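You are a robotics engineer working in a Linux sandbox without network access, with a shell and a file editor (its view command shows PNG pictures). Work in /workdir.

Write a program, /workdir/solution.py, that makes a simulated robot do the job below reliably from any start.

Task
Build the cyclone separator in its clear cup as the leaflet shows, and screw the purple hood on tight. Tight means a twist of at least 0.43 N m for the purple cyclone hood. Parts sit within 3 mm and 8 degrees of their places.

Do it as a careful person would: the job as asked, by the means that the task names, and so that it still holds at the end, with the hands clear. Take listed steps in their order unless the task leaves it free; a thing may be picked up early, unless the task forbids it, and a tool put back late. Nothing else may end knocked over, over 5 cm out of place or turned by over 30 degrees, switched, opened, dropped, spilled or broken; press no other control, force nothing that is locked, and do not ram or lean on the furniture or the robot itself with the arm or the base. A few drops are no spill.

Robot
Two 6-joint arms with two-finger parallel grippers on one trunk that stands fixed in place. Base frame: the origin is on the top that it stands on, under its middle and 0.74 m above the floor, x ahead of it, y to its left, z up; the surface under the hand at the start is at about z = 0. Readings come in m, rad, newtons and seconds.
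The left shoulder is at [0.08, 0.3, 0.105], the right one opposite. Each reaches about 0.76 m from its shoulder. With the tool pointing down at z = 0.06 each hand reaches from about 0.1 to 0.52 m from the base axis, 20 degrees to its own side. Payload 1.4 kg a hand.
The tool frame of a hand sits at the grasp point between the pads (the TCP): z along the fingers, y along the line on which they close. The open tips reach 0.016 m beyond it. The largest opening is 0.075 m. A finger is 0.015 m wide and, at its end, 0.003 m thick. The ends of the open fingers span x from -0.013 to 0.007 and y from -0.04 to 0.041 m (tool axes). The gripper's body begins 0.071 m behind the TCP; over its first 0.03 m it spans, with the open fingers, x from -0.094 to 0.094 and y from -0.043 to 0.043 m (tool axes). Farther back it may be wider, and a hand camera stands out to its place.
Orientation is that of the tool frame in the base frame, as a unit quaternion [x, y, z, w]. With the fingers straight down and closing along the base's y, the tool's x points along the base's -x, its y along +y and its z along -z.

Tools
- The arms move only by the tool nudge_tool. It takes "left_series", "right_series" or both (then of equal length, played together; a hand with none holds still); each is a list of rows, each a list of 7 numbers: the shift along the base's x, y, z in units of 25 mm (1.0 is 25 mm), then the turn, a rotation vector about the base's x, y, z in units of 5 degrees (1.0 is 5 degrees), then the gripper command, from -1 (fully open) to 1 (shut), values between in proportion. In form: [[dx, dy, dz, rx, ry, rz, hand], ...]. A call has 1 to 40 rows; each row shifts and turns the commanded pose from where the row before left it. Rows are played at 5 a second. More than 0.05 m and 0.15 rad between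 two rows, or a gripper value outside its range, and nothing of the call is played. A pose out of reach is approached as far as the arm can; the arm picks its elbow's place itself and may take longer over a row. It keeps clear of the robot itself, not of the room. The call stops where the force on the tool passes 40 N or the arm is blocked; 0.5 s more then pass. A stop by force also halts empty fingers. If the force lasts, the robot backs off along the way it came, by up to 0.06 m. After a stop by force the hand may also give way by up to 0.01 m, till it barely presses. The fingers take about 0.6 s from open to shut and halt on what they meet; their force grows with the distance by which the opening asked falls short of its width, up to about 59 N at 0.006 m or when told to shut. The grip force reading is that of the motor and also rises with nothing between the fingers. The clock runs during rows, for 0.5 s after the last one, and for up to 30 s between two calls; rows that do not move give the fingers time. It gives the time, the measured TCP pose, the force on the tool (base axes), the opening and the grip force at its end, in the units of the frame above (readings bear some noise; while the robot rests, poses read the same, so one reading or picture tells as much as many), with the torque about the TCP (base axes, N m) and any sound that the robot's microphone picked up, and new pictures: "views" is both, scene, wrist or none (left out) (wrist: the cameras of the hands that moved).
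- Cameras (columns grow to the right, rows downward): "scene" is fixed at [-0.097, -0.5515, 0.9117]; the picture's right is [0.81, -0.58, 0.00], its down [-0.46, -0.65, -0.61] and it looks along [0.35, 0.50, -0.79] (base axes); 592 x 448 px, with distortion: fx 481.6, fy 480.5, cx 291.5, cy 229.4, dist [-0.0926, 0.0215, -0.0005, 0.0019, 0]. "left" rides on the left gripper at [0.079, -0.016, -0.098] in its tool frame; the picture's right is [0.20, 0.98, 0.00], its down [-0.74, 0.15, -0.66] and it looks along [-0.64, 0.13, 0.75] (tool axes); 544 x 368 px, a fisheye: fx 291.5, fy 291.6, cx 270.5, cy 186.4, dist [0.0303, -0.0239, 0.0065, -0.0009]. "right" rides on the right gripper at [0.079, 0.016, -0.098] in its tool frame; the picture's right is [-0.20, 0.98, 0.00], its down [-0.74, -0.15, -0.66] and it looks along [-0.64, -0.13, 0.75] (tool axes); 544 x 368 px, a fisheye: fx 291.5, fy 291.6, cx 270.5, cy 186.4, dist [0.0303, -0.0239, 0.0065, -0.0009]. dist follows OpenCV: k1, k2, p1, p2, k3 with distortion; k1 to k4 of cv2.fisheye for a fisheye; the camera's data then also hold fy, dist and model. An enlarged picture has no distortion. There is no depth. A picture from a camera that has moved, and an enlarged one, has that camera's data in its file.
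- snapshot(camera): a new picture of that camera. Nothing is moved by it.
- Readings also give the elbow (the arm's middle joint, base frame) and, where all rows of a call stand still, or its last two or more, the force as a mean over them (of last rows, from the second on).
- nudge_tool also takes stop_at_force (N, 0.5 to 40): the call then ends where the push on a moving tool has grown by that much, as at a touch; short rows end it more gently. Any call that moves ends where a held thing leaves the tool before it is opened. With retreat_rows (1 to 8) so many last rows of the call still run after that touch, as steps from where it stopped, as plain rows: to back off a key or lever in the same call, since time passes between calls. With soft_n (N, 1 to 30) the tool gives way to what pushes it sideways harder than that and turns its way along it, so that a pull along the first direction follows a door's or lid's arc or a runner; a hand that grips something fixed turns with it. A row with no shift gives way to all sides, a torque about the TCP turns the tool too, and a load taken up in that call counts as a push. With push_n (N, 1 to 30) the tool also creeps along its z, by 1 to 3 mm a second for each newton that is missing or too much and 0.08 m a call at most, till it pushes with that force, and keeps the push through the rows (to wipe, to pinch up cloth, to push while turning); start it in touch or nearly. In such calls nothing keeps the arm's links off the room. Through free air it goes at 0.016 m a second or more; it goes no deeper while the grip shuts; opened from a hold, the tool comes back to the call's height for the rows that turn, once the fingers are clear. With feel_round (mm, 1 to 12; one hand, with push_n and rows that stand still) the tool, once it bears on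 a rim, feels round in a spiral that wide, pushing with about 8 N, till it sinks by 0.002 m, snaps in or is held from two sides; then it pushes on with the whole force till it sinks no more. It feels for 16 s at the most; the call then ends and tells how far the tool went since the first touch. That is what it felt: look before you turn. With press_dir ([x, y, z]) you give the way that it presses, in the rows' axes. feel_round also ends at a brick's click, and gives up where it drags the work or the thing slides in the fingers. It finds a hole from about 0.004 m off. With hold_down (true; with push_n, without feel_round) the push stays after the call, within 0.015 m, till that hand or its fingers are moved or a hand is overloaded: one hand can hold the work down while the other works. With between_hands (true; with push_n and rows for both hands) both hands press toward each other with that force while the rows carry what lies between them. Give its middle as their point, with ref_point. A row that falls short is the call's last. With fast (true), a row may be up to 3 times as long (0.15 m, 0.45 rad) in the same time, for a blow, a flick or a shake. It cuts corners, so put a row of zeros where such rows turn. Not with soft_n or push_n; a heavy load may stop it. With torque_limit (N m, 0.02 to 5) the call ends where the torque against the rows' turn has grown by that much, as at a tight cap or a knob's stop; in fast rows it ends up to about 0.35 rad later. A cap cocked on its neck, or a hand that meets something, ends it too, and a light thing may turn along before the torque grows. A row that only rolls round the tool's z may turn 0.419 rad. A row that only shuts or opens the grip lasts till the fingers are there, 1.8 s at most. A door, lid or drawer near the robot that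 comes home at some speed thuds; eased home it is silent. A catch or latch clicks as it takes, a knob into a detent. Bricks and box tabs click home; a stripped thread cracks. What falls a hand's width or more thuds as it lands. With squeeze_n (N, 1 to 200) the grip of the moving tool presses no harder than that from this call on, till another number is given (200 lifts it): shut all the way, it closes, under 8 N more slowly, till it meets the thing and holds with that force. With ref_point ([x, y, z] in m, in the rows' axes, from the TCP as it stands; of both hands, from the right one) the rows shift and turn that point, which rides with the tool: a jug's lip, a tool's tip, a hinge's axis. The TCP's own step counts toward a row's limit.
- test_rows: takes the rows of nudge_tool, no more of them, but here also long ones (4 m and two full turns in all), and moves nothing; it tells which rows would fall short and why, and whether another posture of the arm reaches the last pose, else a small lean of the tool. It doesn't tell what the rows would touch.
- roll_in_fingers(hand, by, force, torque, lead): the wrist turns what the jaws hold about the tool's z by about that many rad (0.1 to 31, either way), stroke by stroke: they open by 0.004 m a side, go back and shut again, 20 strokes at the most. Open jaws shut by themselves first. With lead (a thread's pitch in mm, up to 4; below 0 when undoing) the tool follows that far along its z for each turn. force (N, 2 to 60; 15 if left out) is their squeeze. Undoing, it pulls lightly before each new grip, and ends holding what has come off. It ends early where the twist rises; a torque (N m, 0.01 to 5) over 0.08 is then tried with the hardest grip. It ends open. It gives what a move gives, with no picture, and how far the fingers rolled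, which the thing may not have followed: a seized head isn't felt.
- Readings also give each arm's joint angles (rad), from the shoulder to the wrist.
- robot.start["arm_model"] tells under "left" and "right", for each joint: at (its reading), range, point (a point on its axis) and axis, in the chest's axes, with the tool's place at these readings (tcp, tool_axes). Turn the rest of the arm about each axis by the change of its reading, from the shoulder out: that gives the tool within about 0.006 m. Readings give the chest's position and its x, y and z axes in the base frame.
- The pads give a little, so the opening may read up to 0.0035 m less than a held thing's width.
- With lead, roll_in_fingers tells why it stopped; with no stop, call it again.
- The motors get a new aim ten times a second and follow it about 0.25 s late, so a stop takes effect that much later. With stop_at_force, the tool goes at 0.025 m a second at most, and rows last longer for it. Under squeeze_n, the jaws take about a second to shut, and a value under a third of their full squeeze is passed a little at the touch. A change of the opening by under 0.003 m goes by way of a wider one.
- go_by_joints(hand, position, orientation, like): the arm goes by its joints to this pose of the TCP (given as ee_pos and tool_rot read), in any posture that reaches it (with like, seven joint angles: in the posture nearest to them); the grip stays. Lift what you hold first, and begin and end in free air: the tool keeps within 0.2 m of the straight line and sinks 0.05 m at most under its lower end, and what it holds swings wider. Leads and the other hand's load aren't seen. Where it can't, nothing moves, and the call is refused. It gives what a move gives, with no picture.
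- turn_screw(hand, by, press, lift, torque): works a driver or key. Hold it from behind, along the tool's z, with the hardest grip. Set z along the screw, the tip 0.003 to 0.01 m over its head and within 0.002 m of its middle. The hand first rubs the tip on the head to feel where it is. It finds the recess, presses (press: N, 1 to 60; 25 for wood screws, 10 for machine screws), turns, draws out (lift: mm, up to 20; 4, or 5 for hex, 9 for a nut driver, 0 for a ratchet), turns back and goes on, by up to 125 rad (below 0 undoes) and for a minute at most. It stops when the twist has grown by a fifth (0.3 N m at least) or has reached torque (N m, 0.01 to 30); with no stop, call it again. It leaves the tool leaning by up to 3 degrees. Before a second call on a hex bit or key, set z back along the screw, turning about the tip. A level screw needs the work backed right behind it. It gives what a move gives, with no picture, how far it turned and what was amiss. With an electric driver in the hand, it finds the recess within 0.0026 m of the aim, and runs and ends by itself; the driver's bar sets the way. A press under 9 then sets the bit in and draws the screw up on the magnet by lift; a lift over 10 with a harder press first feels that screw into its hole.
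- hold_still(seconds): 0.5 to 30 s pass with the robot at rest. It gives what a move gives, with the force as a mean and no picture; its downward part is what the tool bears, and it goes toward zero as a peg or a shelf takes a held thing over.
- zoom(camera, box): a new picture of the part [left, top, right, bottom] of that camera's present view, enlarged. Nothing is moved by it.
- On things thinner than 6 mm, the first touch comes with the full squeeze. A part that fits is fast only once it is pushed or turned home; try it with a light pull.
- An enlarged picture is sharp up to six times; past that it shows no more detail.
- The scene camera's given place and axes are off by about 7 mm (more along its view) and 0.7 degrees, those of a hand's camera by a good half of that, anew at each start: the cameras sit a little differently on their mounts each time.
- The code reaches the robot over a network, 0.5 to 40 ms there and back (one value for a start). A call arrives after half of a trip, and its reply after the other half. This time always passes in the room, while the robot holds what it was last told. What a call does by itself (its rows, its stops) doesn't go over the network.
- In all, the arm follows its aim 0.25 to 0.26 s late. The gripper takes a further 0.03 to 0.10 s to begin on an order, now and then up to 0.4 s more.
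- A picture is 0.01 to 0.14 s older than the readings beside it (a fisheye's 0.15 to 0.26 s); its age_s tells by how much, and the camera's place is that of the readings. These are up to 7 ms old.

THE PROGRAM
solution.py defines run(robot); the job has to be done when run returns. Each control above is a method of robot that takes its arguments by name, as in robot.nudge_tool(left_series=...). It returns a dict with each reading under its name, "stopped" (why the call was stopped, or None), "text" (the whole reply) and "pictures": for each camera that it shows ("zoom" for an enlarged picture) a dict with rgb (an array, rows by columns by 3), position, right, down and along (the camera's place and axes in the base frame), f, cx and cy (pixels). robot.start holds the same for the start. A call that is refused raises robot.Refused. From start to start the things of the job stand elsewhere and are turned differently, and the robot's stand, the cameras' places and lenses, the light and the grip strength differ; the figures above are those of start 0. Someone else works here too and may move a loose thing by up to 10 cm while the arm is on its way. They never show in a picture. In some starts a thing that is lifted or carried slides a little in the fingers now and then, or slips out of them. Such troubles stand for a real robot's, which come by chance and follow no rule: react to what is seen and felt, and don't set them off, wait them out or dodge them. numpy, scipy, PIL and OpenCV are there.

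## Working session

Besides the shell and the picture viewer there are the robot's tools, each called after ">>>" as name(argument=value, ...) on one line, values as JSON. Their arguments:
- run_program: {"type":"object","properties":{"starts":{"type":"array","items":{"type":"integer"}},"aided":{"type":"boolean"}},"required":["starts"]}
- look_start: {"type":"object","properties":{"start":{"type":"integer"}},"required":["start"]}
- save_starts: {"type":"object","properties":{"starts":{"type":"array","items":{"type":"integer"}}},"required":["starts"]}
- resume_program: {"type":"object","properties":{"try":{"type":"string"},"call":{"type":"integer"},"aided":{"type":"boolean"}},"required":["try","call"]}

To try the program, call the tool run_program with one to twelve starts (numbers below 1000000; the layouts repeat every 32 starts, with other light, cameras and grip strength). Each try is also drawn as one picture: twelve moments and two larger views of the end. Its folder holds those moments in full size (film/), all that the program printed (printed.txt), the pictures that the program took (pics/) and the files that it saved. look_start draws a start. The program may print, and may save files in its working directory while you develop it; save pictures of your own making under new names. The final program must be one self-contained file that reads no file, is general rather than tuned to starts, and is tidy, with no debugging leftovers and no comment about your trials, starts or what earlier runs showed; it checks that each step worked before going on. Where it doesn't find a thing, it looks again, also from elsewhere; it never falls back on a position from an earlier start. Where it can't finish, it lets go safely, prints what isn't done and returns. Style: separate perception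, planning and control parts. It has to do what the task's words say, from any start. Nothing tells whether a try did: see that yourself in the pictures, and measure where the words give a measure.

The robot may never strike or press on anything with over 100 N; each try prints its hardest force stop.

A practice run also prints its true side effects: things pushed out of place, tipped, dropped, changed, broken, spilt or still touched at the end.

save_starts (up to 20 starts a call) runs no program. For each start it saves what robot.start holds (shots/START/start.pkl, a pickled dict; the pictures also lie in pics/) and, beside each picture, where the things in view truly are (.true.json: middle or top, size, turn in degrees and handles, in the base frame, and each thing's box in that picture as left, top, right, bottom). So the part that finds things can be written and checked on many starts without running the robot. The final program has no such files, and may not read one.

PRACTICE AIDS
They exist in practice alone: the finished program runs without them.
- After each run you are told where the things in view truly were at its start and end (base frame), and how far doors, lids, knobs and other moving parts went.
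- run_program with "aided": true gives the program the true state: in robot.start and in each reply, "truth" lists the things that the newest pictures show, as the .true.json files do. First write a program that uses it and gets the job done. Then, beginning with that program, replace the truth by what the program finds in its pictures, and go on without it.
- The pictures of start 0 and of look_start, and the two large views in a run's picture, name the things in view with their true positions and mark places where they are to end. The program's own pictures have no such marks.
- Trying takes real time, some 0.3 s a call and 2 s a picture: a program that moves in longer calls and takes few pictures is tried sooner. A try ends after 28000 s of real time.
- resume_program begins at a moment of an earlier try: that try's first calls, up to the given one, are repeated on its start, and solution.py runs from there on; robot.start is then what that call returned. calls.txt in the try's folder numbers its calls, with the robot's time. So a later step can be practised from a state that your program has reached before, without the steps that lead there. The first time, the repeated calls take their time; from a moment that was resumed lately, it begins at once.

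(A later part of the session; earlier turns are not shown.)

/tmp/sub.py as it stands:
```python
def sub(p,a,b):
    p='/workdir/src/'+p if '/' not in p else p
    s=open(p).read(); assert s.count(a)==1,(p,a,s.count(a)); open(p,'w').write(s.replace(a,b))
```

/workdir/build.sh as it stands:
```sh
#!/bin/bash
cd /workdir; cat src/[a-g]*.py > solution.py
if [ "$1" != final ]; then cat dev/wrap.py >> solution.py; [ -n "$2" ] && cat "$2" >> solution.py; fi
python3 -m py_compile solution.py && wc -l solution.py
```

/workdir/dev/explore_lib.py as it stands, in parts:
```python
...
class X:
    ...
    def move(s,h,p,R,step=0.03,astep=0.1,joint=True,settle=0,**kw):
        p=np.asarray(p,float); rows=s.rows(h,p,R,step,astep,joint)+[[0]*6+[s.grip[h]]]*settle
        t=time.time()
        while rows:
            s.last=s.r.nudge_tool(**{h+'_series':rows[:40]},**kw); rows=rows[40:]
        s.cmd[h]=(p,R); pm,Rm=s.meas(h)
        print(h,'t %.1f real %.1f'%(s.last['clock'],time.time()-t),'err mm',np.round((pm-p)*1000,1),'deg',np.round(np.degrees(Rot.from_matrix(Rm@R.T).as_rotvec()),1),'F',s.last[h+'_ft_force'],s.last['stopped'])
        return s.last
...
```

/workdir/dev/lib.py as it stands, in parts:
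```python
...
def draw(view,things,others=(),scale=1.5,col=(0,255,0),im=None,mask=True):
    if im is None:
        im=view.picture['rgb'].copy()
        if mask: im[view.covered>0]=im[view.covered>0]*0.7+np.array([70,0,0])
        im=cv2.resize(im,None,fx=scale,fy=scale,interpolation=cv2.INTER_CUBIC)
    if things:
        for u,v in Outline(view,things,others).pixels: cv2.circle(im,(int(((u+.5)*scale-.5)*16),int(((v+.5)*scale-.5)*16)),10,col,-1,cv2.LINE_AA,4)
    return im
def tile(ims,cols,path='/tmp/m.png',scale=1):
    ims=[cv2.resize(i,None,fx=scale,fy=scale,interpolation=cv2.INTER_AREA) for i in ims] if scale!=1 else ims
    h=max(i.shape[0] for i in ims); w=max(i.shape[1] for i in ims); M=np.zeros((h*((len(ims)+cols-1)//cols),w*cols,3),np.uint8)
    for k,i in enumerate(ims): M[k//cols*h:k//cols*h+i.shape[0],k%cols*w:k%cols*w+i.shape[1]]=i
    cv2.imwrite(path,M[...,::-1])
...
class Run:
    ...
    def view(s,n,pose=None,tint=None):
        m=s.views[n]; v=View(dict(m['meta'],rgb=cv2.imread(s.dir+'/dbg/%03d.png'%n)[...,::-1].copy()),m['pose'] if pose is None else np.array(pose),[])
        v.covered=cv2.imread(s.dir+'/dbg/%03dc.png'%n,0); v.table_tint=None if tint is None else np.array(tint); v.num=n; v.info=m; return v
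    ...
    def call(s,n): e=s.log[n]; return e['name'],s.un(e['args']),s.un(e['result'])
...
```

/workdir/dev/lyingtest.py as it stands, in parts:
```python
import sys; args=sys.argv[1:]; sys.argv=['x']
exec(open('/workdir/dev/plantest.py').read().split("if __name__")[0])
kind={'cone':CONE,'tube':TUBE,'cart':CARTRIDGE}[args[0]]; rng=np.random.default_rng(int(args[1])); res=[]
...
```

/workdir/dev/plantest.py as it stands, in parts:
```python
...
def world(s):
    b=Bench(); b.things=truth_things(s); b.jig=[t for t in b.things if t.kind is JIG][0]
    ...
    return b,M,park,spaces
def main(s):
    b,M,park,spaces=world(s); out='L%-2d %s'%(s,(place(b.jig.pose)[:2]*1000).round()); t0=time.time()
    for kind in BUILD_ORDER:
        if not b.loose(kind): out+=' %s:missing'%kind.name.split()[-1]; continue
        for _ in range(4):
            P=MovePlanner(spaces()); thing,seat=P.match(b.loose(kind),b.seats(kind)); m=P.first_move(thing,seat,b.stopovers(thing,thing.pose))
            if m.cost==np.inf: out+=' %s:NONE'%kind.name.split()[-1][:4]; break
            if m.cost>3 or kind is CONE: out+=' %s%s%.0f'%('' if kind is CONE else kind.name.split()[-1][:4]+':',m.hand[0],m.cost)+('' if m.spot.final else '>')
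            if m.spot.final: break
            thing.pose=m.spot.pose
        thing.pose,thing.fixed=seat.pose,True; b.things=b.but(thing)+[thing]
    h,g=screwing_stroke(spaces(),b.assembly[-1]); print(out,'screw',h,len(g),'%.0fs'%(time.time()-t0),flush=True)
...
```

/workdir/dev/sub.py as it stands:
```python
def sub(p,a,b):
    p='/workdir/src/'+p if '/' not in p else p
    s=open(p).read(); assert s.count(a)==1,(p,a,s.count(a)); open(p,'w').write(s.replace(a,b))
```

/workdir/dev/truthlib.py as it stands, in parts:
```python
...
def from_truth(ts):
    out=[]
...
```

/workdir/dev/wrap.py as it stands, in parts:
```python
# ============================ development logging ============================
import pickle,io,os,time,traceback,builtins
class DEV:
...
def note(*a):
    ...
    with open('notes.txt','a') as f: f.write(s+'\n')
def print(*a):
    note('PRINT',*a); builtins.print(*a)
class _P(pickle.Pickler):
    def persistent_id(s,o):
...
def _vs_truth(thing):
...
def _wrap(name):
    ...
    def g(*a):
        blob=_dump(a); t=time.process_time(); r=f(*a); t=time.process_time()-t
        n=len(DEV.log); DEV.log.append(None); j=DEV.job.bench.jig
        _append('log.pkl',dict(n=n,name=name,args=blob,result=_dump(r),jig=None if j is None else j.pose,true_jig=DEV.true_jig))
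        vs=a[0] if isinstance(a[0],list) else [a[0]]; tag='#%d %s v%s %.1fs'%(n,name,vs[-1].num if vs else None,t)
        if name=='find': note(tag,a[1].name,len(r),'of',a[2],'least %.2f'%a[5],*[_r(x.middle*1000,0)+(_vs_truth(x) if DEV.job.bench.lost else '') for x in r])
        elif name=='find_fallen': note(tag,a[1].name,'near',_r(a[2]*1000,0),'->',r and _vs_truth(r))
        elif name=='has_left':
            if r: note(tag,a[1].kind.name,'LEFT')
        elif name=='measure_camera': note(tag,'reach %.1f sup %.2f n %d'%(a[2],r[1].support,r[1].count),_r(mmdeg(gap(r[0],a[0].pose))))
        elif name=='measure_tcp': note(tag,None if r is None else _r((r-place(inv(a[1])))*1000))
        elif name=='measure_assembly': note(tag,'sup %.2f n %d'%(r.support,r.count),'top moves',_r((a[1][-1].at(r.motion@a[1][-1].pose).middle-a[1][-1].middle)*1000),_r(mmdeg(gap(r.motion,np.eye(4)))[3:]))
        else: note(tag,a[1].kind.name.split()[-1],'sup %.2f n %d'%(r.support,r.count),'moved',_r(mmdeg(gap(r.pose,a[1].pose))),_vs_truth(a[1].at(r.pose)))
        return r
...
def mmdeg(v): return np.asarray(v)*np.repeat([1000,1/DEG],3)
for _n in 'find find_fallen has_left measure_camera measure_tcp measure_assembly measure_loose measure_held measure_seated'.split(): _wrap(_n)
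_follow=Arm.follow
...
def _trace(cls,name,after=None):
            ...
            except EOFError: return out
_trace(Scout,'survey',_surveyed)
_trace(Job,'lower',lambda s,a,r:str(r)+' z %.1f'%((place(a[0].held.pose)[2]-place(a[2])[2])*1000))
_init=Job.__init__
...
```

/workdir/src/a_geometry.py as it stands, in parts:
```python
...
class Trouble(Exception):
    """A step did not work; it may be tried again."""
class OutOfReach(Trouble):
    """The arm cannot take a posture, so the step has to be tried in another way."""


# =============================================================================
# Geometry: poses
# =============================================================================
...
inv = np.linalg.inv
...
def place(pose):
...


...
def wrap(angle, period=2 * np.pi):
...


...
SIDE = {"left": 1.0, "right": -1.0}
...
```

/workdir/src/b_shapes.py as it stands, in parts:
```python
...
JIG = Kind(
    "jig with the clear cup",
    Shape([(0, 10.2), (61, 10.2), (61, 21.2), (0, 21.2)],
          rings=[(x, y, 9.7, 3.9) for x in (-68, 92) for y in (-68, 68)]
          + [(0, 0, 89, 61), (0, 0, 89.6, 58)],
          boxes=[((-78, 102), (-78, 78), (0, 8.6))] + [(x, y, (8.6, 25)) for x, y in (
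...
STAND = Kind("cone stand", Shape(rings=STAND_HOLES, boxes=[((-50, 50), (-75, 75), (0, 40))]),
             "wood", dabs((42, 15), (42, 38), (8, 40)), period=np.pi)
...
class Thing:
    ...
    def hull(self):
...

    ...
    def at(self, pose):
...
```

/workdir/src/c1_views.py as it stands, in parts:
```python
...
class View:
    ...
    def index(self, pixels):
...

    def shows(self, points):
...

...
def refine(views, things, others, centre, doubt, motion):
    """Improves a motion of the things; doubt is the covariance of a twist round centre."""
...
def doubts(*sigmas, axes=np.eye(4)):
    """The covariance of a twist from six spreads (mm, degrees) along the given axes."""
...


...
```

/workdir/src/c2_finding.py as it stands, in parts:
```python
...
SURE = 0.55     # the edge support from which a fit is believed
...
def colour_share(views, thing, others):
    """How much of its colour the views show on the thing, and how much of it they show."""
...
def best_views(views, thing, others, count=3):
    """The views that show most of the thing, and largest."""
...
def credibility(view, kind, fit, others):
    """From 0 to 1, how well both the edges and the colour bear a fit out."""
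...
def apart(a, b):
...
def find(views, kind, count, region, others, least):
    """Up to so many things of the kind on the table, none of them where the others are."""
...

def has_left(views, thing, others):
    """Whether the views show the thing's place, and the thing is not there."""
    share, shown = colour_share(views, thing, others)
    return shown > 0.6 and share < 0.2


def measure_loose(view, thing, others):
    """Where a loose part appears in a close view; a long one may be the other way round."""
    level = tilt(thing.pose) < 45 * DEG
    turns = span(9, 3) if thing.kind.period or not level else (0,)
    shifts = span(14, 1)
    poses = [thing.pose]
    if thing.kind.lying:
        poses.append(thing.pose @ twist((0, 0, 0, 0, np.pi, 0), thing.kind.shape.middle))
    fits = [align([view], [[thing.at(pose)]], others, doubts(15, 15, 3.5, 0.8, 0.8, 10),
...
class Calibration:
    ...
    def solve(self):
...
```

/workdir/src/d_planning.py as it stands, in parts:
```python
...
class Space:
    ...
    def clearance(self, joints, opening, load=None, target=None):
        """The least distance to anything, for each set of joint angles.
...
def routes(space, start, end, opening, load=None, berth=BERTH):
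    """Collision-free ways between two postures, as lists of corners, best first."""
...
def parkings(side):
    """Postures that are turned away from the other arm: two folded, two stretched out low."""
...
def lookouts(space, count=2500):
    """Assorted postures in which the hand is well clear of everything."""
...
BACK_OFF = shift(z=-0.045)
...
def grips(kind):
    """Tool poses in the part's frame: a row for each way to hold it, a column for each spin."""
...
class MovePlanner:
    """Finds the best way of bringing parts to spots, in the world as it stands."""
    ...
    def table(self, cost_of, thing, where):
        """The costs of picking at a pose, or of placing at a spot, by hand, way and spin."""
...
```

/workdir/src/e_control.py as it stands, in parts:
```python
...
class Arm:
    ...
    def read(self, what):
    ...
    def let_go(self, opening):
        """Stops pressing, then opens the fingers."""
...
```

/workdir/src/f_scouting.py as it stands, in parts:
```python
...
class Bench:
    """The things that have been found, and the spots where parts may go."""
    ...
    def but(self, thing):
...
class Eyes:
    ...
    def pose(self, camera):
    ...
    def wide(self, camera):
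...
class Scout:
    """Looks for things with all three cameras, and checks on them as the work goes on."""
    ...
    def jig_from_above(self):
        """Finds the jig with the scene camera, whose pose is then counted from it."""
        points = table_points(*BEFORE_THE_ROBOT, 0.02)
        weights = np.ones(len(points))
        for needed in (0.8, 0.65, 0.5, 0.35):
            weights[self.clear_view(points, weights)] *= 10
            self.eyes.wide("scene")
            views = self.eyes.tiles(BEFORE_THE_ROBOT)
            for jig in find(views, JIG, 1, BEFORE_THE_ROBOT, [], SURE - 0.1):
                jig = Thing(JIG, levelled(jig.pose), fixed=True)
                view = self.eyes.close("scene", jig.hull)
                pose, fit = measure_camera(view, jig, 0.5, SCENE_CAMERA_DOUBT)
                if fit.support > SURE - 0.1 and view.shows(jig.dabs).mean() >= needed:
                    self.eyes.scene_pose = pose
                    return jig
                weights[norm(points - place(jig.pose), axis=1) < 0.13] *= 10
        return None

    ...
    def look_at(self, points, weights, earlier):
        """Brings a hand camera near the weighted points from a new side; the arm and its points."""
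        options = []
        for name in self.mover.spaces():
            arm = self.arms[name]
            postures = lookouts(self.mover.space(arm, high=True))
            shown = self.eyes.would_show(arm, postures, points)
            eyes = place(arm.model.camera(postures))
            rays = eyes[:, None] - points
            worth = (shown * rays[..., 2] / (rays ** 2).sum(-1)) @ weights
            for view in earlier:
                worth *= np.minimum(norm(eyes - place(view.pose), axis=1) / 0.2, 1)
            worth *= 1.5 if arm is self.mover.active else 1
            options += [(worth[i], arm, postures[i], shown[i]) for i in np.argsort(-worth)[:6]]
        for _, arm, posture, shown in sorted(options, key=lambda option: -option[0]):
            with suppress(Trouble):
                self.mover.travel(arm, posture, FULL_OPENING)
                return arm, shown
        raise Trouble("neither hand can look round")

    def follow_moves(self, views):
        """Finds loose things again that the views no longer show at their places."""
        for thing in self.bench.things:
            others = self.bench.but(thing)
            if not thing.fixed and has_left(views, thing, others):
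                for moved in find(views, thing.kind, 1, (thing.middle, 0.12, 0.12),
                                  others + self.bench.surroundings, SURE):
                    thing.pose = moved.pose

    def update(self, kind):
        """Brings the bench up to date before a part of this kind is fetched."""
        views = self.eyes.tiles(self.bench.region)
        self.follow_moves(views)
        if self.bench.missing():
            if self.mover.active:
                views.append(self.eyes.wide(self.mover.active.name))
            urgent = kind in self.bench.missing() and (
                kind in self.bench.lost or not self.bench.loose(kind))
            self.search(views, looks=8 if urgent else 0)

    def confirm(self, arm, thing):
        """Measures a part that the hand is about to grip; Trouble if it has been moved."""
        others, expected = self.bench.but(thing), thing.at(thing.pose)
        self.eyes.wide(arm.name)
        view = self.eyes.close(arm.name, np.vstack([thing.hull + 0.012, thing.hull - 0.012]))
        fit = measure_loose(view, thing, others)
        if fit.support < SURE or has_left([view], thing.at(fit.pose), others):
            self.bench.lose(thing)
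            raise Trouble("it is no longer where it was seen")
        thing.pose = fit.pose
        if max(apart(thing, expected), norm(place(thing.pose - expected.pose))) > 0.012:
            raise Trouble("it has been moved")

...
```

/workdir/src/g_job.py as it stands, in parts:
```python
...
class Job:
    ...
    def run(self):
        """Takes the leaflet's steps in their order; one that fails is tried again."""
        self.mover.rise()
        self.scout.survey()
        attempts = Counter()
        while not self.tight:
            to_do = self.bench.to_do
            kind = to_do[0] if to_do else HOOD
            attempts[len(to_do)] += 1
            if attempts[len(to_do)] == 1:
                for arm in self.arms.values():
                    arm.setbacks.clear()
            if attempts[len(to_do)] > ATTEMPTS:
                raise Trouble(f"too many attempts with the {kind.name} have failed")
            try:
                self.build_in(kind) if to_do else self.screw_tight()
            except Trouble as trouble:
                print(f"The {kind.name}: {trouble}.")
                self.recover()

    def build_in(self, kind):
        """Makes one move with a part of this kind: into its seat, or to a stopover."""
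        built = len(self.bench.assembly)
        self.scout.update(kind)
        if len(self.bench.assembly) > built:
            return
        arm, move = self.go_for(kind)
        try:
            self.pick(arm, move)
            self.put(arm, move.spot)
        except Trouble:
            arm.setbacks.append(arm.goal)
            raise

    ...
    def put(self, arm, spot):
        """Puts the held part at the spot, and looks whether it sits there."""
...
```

```bash
cd /workdir; cat > /tmp/ed3.py <<'EOF'
exec(open('dev/sub.py').read())
sub('c2_finding.py','''def has_left(views, thing, others):
    """Whether the views show the thing's place, and the thing is not there."""
    share, shown = colour_share(views, thing, others)
    return shown > 0.6 and share < 0.2
''','''def has_left(views, thing, others):
    """Whether the views show the thing's place, and the thing is not there."""
    share, shown = colour_share(views, thing, others)
    return shown > 0.6 and share < 0.2


def find_moved(views, thing, others):
    """A thing on the table, if the views show it clearly away from its place; else None."""
    if thing.hull[:, 2].min() < 0.015 and colour_share(views, thing, others)[1] > 0.6:
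        for found in find(views, thing.kind, 1, (thing.middle, 0.12, 0.12), others, SURE + 0.07):
            if apart(found, thing) > 0.015:
                return found
    return None
''')
EOF
python3 /tmp/ed3.py; cat > dev/movetest.py <<'EOF'
exec(open('/workdir/dev/lib.py').read())
def nearest(r,vn,thing):
    W=r.jig@inv(r.true_jig); best=9
    for n in range(max(0,vn-8),min(len(r.views),vn+1)):
        for t in from_truth(r.views[n]['truth']):
            if t.kind is thing.kind: best=min(best,apart(t.at(W@t.pose),thing))
    return best*1000
mode=sys.argv[1]
for name in sys.argv[2:]:
    r=Run(name); b=Bench(); b.jig=Thing(JIG,r.jig,True); n=0; t0=time.time(); out=[]
    for e in r.log:
        if mode=='scene' and e['name']=='has_left':
            _,(views,thing,others),_=r.call(e['n'])
            if not views or views[0].info['camera']!='scene': continue
            jobs=[(thing,others)]
        elif mode=='hand' and e['name']=='measure_loose':
            _,(v,target,others),fit=r.call(e['n']); views=[r.view(v.num-1,None,v.table_tint)]
            jobs=[(t,[o for o in others if o is not t]+[target.at(fit.pose)]) for t in others if not t.fixed]
        else: continue
        for thing,others in jobs:
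            n+=1; f=find_moved(views,thing,others+b.surroundings)
            if f: out.append('  #%d v%d %s by %.0f: old err %.0f new err %.0f'%(e['n'],views[-1].num,thing.kind.name.split()[-1],apart(f,thing)*1000,nearest(r,views[-1].num,thing),nearest(r,views[-1].num,f)))
    print(name,n,'checks %.0fs'%(time.time()-t0)); print('\n'.join(out[:8]),flush=True) if out else 0
EOF
(timeout 550 python3 dev/movetest.py scene 37.16 37.19 37.20 37.22 37.23 37.24 > /tmp/ms.txt 2>&1 &  timeout 550 python3 dev/movetest.py hand 37.16 37.19 37.20 37.22 37.23 37.24 32.160 32.161 32.162 32.164 > /tmp/mh.txt 2>&1; wait); cat /tmp/ms.txt; echo; cat /tmp/mh.txt
```

```text
37.16 124 checks 62s
37.19 127 checks 33s
  #144 v112 hood by 64: old err 61 new err 4
  #177 v134 hood by 64: old err 61 new err 4
  #222 v171 hood by 64: old err 61 new err 3
  #235 v183 hood by 65: old err 61 new err 4
  #263 v215 hood by 64: old err 61 new err 4
  #268 v223 hood by 64: old err 61 new err 3
  #279 v237 stand by 36: old err 1 new err 35
37.20 108 checks 20s
37.22 161 checks 91s
  #65 v52 cone by 29: old err 1 new err 28
  #67 v52 cone by 26: old err 1 new err 27
  #70 v52 cone by 15: old err 4 new err 14
  #71 v52 cone by 29: old err 3 new err 31
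  #73 v52 deck by 34: old err 3 new err 34
  #74 v52 shroud by 23: old err 2 new err 23
  #75 v52 cartridge by 28: old err 1 new err 28
  #78 v58 stand by 19: old err 1 new err 20
37.23 112 checks 47s
37.24 110 checks 28s

37.16 109 checks 6s
37.19 112 checks 7s
  #200 v148 hood by 64: old err 61 new err 4
  #227 v172 hood by 62: old err 61 new err 1
  #250 v196 hood by 66: old err 61 new err 5
37.20 91 checks 10s
37.22 143 checks 7s
  #179 v106 cone by 27: old err 28 new err 2
37.23 98 checks 14s
37.24 97 checks 16s
32.160 101 checks 5s
32.161 101 checks 7s
32.162 91 checks 11s
32.164 103 checks 6s
```

```bash
cd /workdir; cat > /tmp/t2.py <<'EOF'
exec(open('/workdir/dev/lib.py').read())
r=Run('37.22')
for e in r.log[:12]:
    if e['name']=='measure_camera':
        _,a,res=r.call(e['n']); print('visible',a[0].shows(a[1].dabs).mean(),res[1].support,res[1].count); break
r=Run('37.19'); b=Bench(); b.jig=Thing(JIG,r.jig,True)
_f=fit_on_table
def fit_on_table(*a):
    x=_f(*a); print(a[1].name,a[2],'%.2f'%x[0],None if x[1] is None else place(x[1])); return x
for n in (279,144):
    _,(views,thing,others),_=r.call(n); f=find_moved(views,thing,others+b.surroundings); print(place(thing.pose))
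    if n==279:
        v=best_views(views,f,others)[0]; tile([draw(v,[f],others,im=draw(v,[thing],others,col=(255,0,0)))],1)
EOF
python3 /tmp/t2.py
```

```text
visible 0.125 0.5693592453134443 64
cone stand [ 0.275 -0.31   0.   ] 0.69 [ 0.301 -0.325  0.   ]
[ 0.275 -0.35   0.   ]
purple cyclone hood [ 0.422 -0.494  0.   ] 0.70 [ 0.434 -0.505 -0.   ]
[ 0.41  -0.445 -0.   ]
```

View /tmp/m.png

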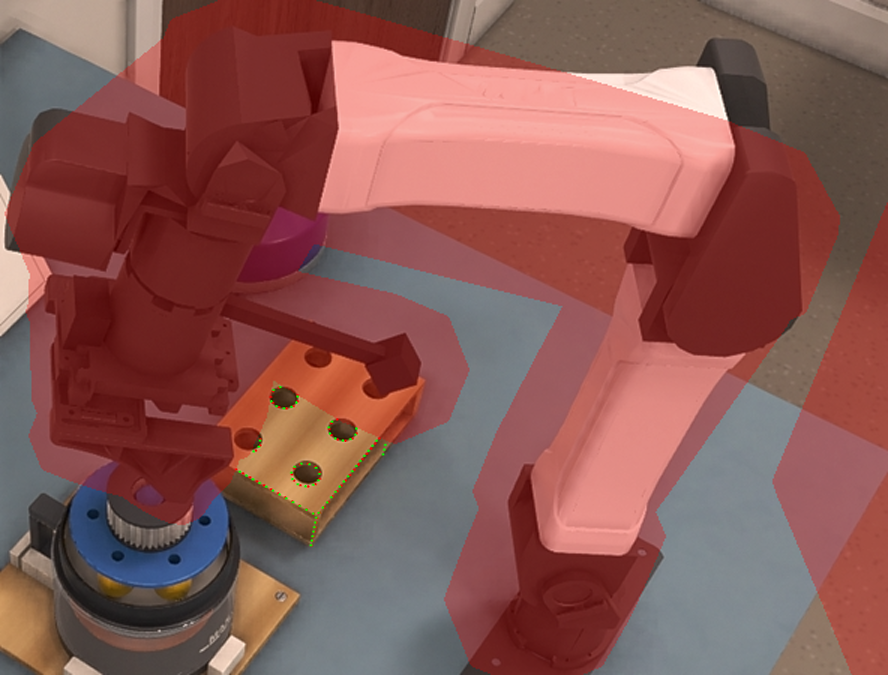

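```bash
cd /workdir; cat > /tmp/ed4.py <<'EOF'
exec(open('dev/sub.py').read())
sub('c2_finding.py','''    if thing.hull[:, 2].min() < 0.015 and colour_share(views, thing, others)[1] > 0.6:
        for found in find(views, thing.kind, 1, (thing.middle, 0.12, 0.12), others, SURE + 0.07):
            if apart(found, thing) > 0.015:
                return found
    return None
''','''    if thing.hull[:, 2].min() > 0.015 or colour_share(views, thing, others)[1] < 0.6:
        return None
    for view in best_views(views, thing, others, 1):
        fit = refine([view], [thing], others, thing.middle, doubts(4, 4, 1, 0.3, 0.3, 3), np.eye(4))
        if credibility(view, thing.kind, fit, others) > SURE + 0.07:
            return None
    found = find(views, thing.kind, 1, (thing.middle, 0.12, 0.12), others, SURE + 0.07)
    return next((other for other in found if apart(other, thing) > 0.015), None)
''')
sub('f_scouting.py','''    def follow_moves(self, views):
        """Finds loose things again that the views no longer show at their places."""
        for thing in self.bench.things:
            others = self.bench.but(thing)
            if not thing.fixed and has_left(views, thing, others):
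                for moved in find(views, thing.kind, 1, (thing.middle, 0.12, 0.12),
                                  others + self.bench.surroundings, SURE):
                    thing.pose = moved.pose
''','''    def follow_moves(self, views, things):
        """Finds those of the things again that someone has moved; whether there were any."""
        bench, moved = self.bench, False
        for thing in things:
            found = not thing.fixed and find_moved(views, thing, bench.but(thing) + bench.surroundings)
            if found:
                thing.pose, moved = found.pose, True
        return moved
''')
sub('f_scouting.py',"        self.follow_moves(views)\n","        self.follow_moves(views, self.bench.things)\n")
sub('f_scouting.py','''        """Measures a part that the hand is about to grip; Trouble if it has been moved."""
        others, expected = self.bench.but(thing), thing.at(thing.pose)
        self.eyes.wide(arm.name)
''','''        """Measures a part that the hand is about to grip; Trouble if anything has been moved."""
        others, expected = self.bench.but(thing), thing.at(thing.pose)
        if self.follow_moves([self.eyes.wide(arm.name)], others):
            raise Trouble("something near it has been moved")
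''')
sub('f_scouting.py',"for needed in (0.8, 0.65, 0.5, 0.35):","for needed in (0.8, 0.65, 0.5):")
EOF
python3 /tmp/ed4.py; python3 dev/lint.py; (timeout 550 python3 dev/movetest.py scene 37.16 37.19 37.20 37.22 37.23 37.24 32.160 32.161 32.162 32.164 32.166 32.167 32.168 32.169 32.172 32.173 32.174 32.175 > /tmp/ms.txt 2>&1 &  timeout 550 python3 dev/movetest.py hand 37.19 37.22 32.166 32.167 32.168 32.169 32.172 32.173 32.174 32.175 29.96 29.97 29.98 29.99 29.100 29.103 29.104 29.105 29.107 29.108 29.110 29.111 > /tmp/mh.txt 2>&1; wait); cat /tmp/ms.txt; echo; cat /tmp/mh.txt
```

```text
LONG f_scouting.py 366 103
unused: []
undefined: []
dups []
37.16 124 checks 15s
37.19 127 checks 16s
  #144 v112 hood by 64: old err 61 new err 4
  #177 v134 hood by 64: old err 61 new err 4
  #222 v171 hood by 64: old err 61 new err 3
  #235 v183 hood by 65: old err 61 new err 4
  #263 v215 hood by 64: old err 61 new err 4
  #268 v223 hood by 64: old err 61 new err 3
37.20 108 checks 9s
37.22 161 checks 93s
  #65 v52 cone by 29: old err 1 new err 28
  #67 v52 cone by 26: old err 1 new err 27
  #70 v52 cone by 15: old err 4 new err 14
  #71 v52 cone by 29: old err 3 new err 31
  #73 v52 deck by 34: old err 3 new err 34
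  #74 v52 shroud by 23: old err 2 new err 23
  #75 v52 cartridge by 28: old err 1 new err 28
  #78 v58 stand by 19: old err 1 new err 20
37.23 112 checks 28s
37.24 110 checks 18s
32.160 114 checks 42s
32.161 114 checks 41s
32.162 104 checks 10s
32.164 117 checks 19s
  #75 v75 skirt by 63: old err 62 new err 2
32.166 104 checks 7s
32.167 104 checks 17s
32.168 104 checks 25s
  #163 v125 stand by 35: old err 1 new err 35
32.169 104 checks 33s
  #82 v82 stand by 35: old err 1 new err 35
32.172 104 checks 11s
32.173 106 checks 8s
32.174 104 checks 27s
32.175 105 checks 8s

37.19 112 checks 4s
  #200 v148 hood by 64: old err 61 new err 4
  #227 v172 hood by 62: old err 61 new err 1
  #250 v196 hood by 66: old err 61 new err 5
37.22 143 checks 2s
  #179 v106 cone by 27: old err 28 new err 2
32.166 91 checks 3s
32.167 91 checks 2s
32.168 91 checks 3s
32.169 91 checks 2s
32.172 91 checks 2s
32.173 93 checks 1s
32.174 91 checks 3s
32.175 91 checks 1s
29.96 91 checks 1s
29.97 104 checks 3s
29.98 131 checks 2s
29.99 91 checks 1s
29.100 91 checks 1s
29.103 91 checks 3s
29.104 91 checks 4s
29.105 133 checks 10s
29.107 91 checks 6s
29.108 104 checks 1s
29.110 91 checks 2s
29.111 95 checks 3s
```

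```bash
cd /workdir; cat > /tmp/t3.py <<'EOF'
exec(open('/workdir/dev/lib.py').read())
for name,ns in (('37.19',(144,177,222,235,263,279)),('32.164',(75,)),('32.168',(163,)),('32.169',(82,))):
    r=Run(name); b=Bench(); b.jig=Thing(JIG,r.jig,True)
    for n in ns:
        _,(views,thing,others),_=r.call(n); others=others+b.surroundings
        for view in best_views(views,thing,others,1):
            fit=refine([view],[thing],others,thing.middle,doubts(4,4,1,.3,.3,3),np.eye(4))
            print(name,n,thing.kind.name,'stay %.2f sup %.2f n %d'%(credibility(view,thing.kind,fit,others),fit.support,fit.count),'share %.2f shown %.2f'%colour_share([view],thing,others))
EOF
python3 /tmp/t3.py; sed -n 360,372p src/f_scouting.py
```

```text
37.19 144 purple cyclone hood stay 0.08 sup 0.09 n 168 share 0.45 shown 1.00
37.19 177 purple cyclone hood stay 0.08 sup 0.10 n 168 share 0.45 shown 1.00
37.19 222 purple cyclone hood stay 0.13 sup 0.15 n 113 share 0.51 shown 0.62
37.19 235 purple cyclone hood stay 0.09 sup 0.11 n 136 share 0.45 shown 1.00
37.19 263 purple cyclone hood stay 0.11 sup 0.13 n 169 share 0.45 shown 1.00
37.19 279 cone stand stay 0.69 sup 0.76 n 64 share 0.69 shown 0.54
32.164 75 orange dust skirt stay 0.06 sup 0.10 n 117 share 0.17 shown 0.75
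32.168 163 cone stand stay 0.59 sup 0.71 n 100 share 0.48 shown 0.29
32.169 82 cone stand stay 0.57 sup 0.76 n 56 share 0.43 shown 0.17
        raise Trouble("neither hand can look round")

    def follow_moves(self, views, things):
        """Finds those of the things again that someone has moved; whether there were any."""
        bench, moved = self.bench, False
        for thing in things:
            found = not thing.fixed and find_moved(views, thing, bench.but(thing) + bench.surroundings)
            if found:
                thing.pose, moved = found.pose, True
        return moved

    def update(self, kind):
        """Brings the bench up to date before a part of this kind is fetched."""
```

```bash
cd /workdir; cat > /tmp/ed5.py <<'EOF'
exec(open('dev/sub.py').read())
sub('c2_finding.py','''        if credibility(view, thing.kind, fit, others) > SURE + 0.07:
            return None
    found''','''        if credibility(view, thing.kind, fit, others) > SURE - 0.15:
            return None
    found''')
sub('f_scouting.py','''        bench, moved = self.bench, False
        for thing in things:
            found = not thing.fixed and find_moved(views, thing, bench.but(thing) + bench.surroundings)
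            if found:
''','''        bench, moved = self.bench, False
        for thing in (thing for thing in things if not thing.fixed):
            found = find_moved(views, thing, bench.but(thing) + bench.surroundings)
            if found:
''')
sub('a_geometry.py','''    """The arm cannot take a posture, so the step has to be tried in another way."""
''','''    """The arm cannot take a posture, so the step has to be tried in another way."""


MISHAPS = (Trouble, ValueError)     # the latter where readings leave a computation without answer
''')
sub('g_job.py','''            except Trouble as trouble:
                print(f"The {kind.name}: {trouble}.")''','''            except MISHAPS as trouble:
                print(f"The {kind.name}: {trouble}.")''')
sub('g_job.py','''            self.put(arm, move.spot)
        except Trouble:''','''            self.put(arm, move.spot)
        except MISHAPS:''')
sub('g_job.py','''                with suppress(Trouble):
                    if arm.holds''','''                with suppress(*MISHAPS):
                    if arm.holds''')
sub('g_job.py','''        with suppress(Trouble):
            arm.let_go(''','''        with suppress(*MISHAPS):
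            arm.let_go(''')
sub('g_job.py','''    except Trouble as trouble:
        parts''','''    except MISHAPS as trouble:
        parts''')
sub('g_job.py','''    except Trouble as trouble:
        print(f"The hand could''','''    except MISHAPS as trouble:
        print(f"The hand could''')
s=open('dev/wrap.py').read()
s=s.replace("        elif name=='has_left':","        elif name=='find_moved':\n            if r: note(tag,a[1].kind.name,'MOVED by %.0f'%(apart(r,a[1])*1000),_vs_truth(r))\n        elif name=='has_left':").replace("'find find_fallen has_left","'find find_moved find_fallen has_left")
s=s.replace("_trace(Scout,'survey',_surveyed)","_trace(Scout,'survey',_surveyed)\n_trace(Scout,'clear_view',lambda s,a,r:str([int(np.abs(parkings(x.side)-x.parking).sum(1).argmin()) for x in s.arms.values()])+' hidden %.2f'%r.mean())")
s=s.replace("def print(*a):\n    note('PRINT',*a)","def print(*a):\n    if sys.exc_info()[0] and not issubclass(sys.exc_info()[0],Trouble): note('TRACE',traceback.format_exc()[-1500:])\n    note('PRINT',*a)").replace("import pickle,io,os,","import sys,pickle,io,os,")
open('dev/wrap.py','w').write(s)
EOF
python3 /tmp/ed5.py; python3 dev/lint.py; python3 -c "import numpy as np; print(np.__version__, issubclass(np.linalg.LinAlgError, ValueError))"
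cat > dev/routetest.py <<'EOF'
exec(open('/workdir/dev/plantest.py').read().split("def main")[0])
for s in map(int,sys.argv[1:]):
    b,M,park,spaces=world(s); out='L%d'%(s%32); t0=time.time(); P=MovePlanner(spaces())
    for h,sp in spaces().items():
        ends=list(lookouts(replace(sp,floor=0.11))[:3])
        for t in b.things[1:]:
            if t.kind is STAND: continue
            c=P.table(pick_cost,t,t.pose)[list(SIDE).index(h)]
            if np.isfinite(c.min()): ends.append(M[h].solve(t.pose@grips(t.kind)[np.unravel_index(c.argmin(),c.shape)]@BACK_OFF))
        out+=' %s(%d):'%(h[0],len(ends))
        for q in parkings(SIDE[h]):
            out+=' %.0f/%d'%(sp.clearance(q[None],0.075)[0]*1000,sum(not routes(sp,q,e,0.06) for e in ends))
    print(out,'%.0fs'%(time.time()-t0),flush=True)
EOF
(timeout 500 python3 dev/routetest.py 1024 1026 1028 1030 1032 1034 1036 1038 1040 1042 1044 1046 1048 1050 > /tmp/r1.txt 2>&1 & timeout 500 python3 dev/routetest.py 1025 1027 1029 1031 1033 1035 1037 1039 1041 1043 1045 1047 1049 1051 > /tmp/r2.txt 2>&1; wait); cat /tmp/r1.txt /tmp/r2.txt
```

```text
unused: []
undefined: []
dups []
2.3.5 True
L0 l(13): 50/0 50/0 50/0 50/0 r(14): 50/0 50/0 50/0 50/0 19s
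L2 l(13): 50/0 50/0 50/0 50/0 r(15): 50/0 50/0 50/0 50/0 25s
L4 l(13): 50/0 50/0 50/0 50/0 r(14): 50/0 50/0 50/0 50/0 23s
L6 l(11): 50/0 50/0 49/0 50/0 r(15): 50/0 50/0 50/0 50/0 22s
L8 l(15): 50/0 50/0 50/0 50/0 r(14): 50/0 50/0 50/0 50/0 22s
L10 l(7): 47/0 47/0 49/0 50/0 r(16): 50/0 50/0 50/0 50/0 18s
L12 l(8): 47/0 47/0 49/0 50/0 r(15): 50/0 50/0 50/0 50/0 22s
L14 l(14): 50/0 50/0 50/0 50/0 r(14): 50/0 50/0 50/0 50/0 20s
L16 l(7): 47/0 47/0 49/0 50/0 r(16): 50/0 50/0 50/0 50/0 19s
L18 l(12): 50/0 50/0 50/0 50/0 r(15): 50/0 50/0 50/0 50/0 22s
L20 l(14): 50/0 50/0 50/0 50/0 r(15): 50/0 50/0 50/0 50/0 17s
L22 l(13): 50/0 50/0 50/0 50/0 r(15): 50/0 50/0 50/0 50/0 19s
L24 l(9): 47/0 47/0 49/0 50/0 r(16): 50/0 50/0 50/0 50/0 21s
L26 l(11): 50/0 50/0 50/0 50/0 r(15): 50/0 50/0 50/0 50/0 16s
L1 l(14): 50/0 50/0 50/0 50/0 r(14): 50/0 50/0 50/0 50/0 17s
L3 l(11): 50/0 50/0 49/0 50/0 r(16): 50/0 50/0 50/0 50/0 27s
L5 l(13): 50/0 50/0 50/0 50/0 r(15): 50/0 50/0 50/0 50/0 26s
L7 l(13): 50/0 50/0 50/0 50/0 r(14): 50/0 50/0 50/0 50/0 23s
L9 l(10): 50/0 50/0 50/0 50/1 r(15): 50/0 50/0 50/0 50/0 22s
L11 l(14): 50/0 50/0 50/0 50/0 r(15): 50/0 50/0 50/0 50/0 15s
L13 l(8): 47/0 47/0 49/0 50/0 r(16): 50/0 50/0 50/0 50/0 24s
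L15 l(12): 50/0 50/0 50/0 50/0 r(15): 50/0 50/0 50/0 50/0 21s
L17 l(11): 50/0 50/0 49/0 50/0 r(15): 50/0 50/0 50/0 50/0 23s
L19 l(9): 50/0 50/0 49/0 50/0 r(15): 50/0 50/0 50/0 50/0 17s
L21 l(7): 47/0 47/0 49/0 50/0 r(16): 50/0 50/0 50/0 50/0 20s
L23 l(8): 47/0 47/0 49/0 50/0 r(15): 50/0 50/0 50/0 50/0 17s
L25 l(9): 50/0 50/0 49/0 50/0 r(15): 50/0 50/0 50/0 50/0 18s
L27 l(11): 50/0 50/0 50/0 50/0 r(15): 50/0 50/0 50/0 50/0 17s
```

```bash
cd /workdir; cat > dev/noscene.py <<'EOF'
if os.getcwd().endswith(('start1029','start1036')):
    Scout.jig_from_above=lambda self:None
EOF
./build.sh dev dev/noscene.py; rm -rf old/src_038; cp -r src old/src_038
nohup nice -n 19 python3 dev/plantest.py $(seq 1024 1051) > /tmp/plan.txt 2>&1 &
```

```text
2677 solution.py
```

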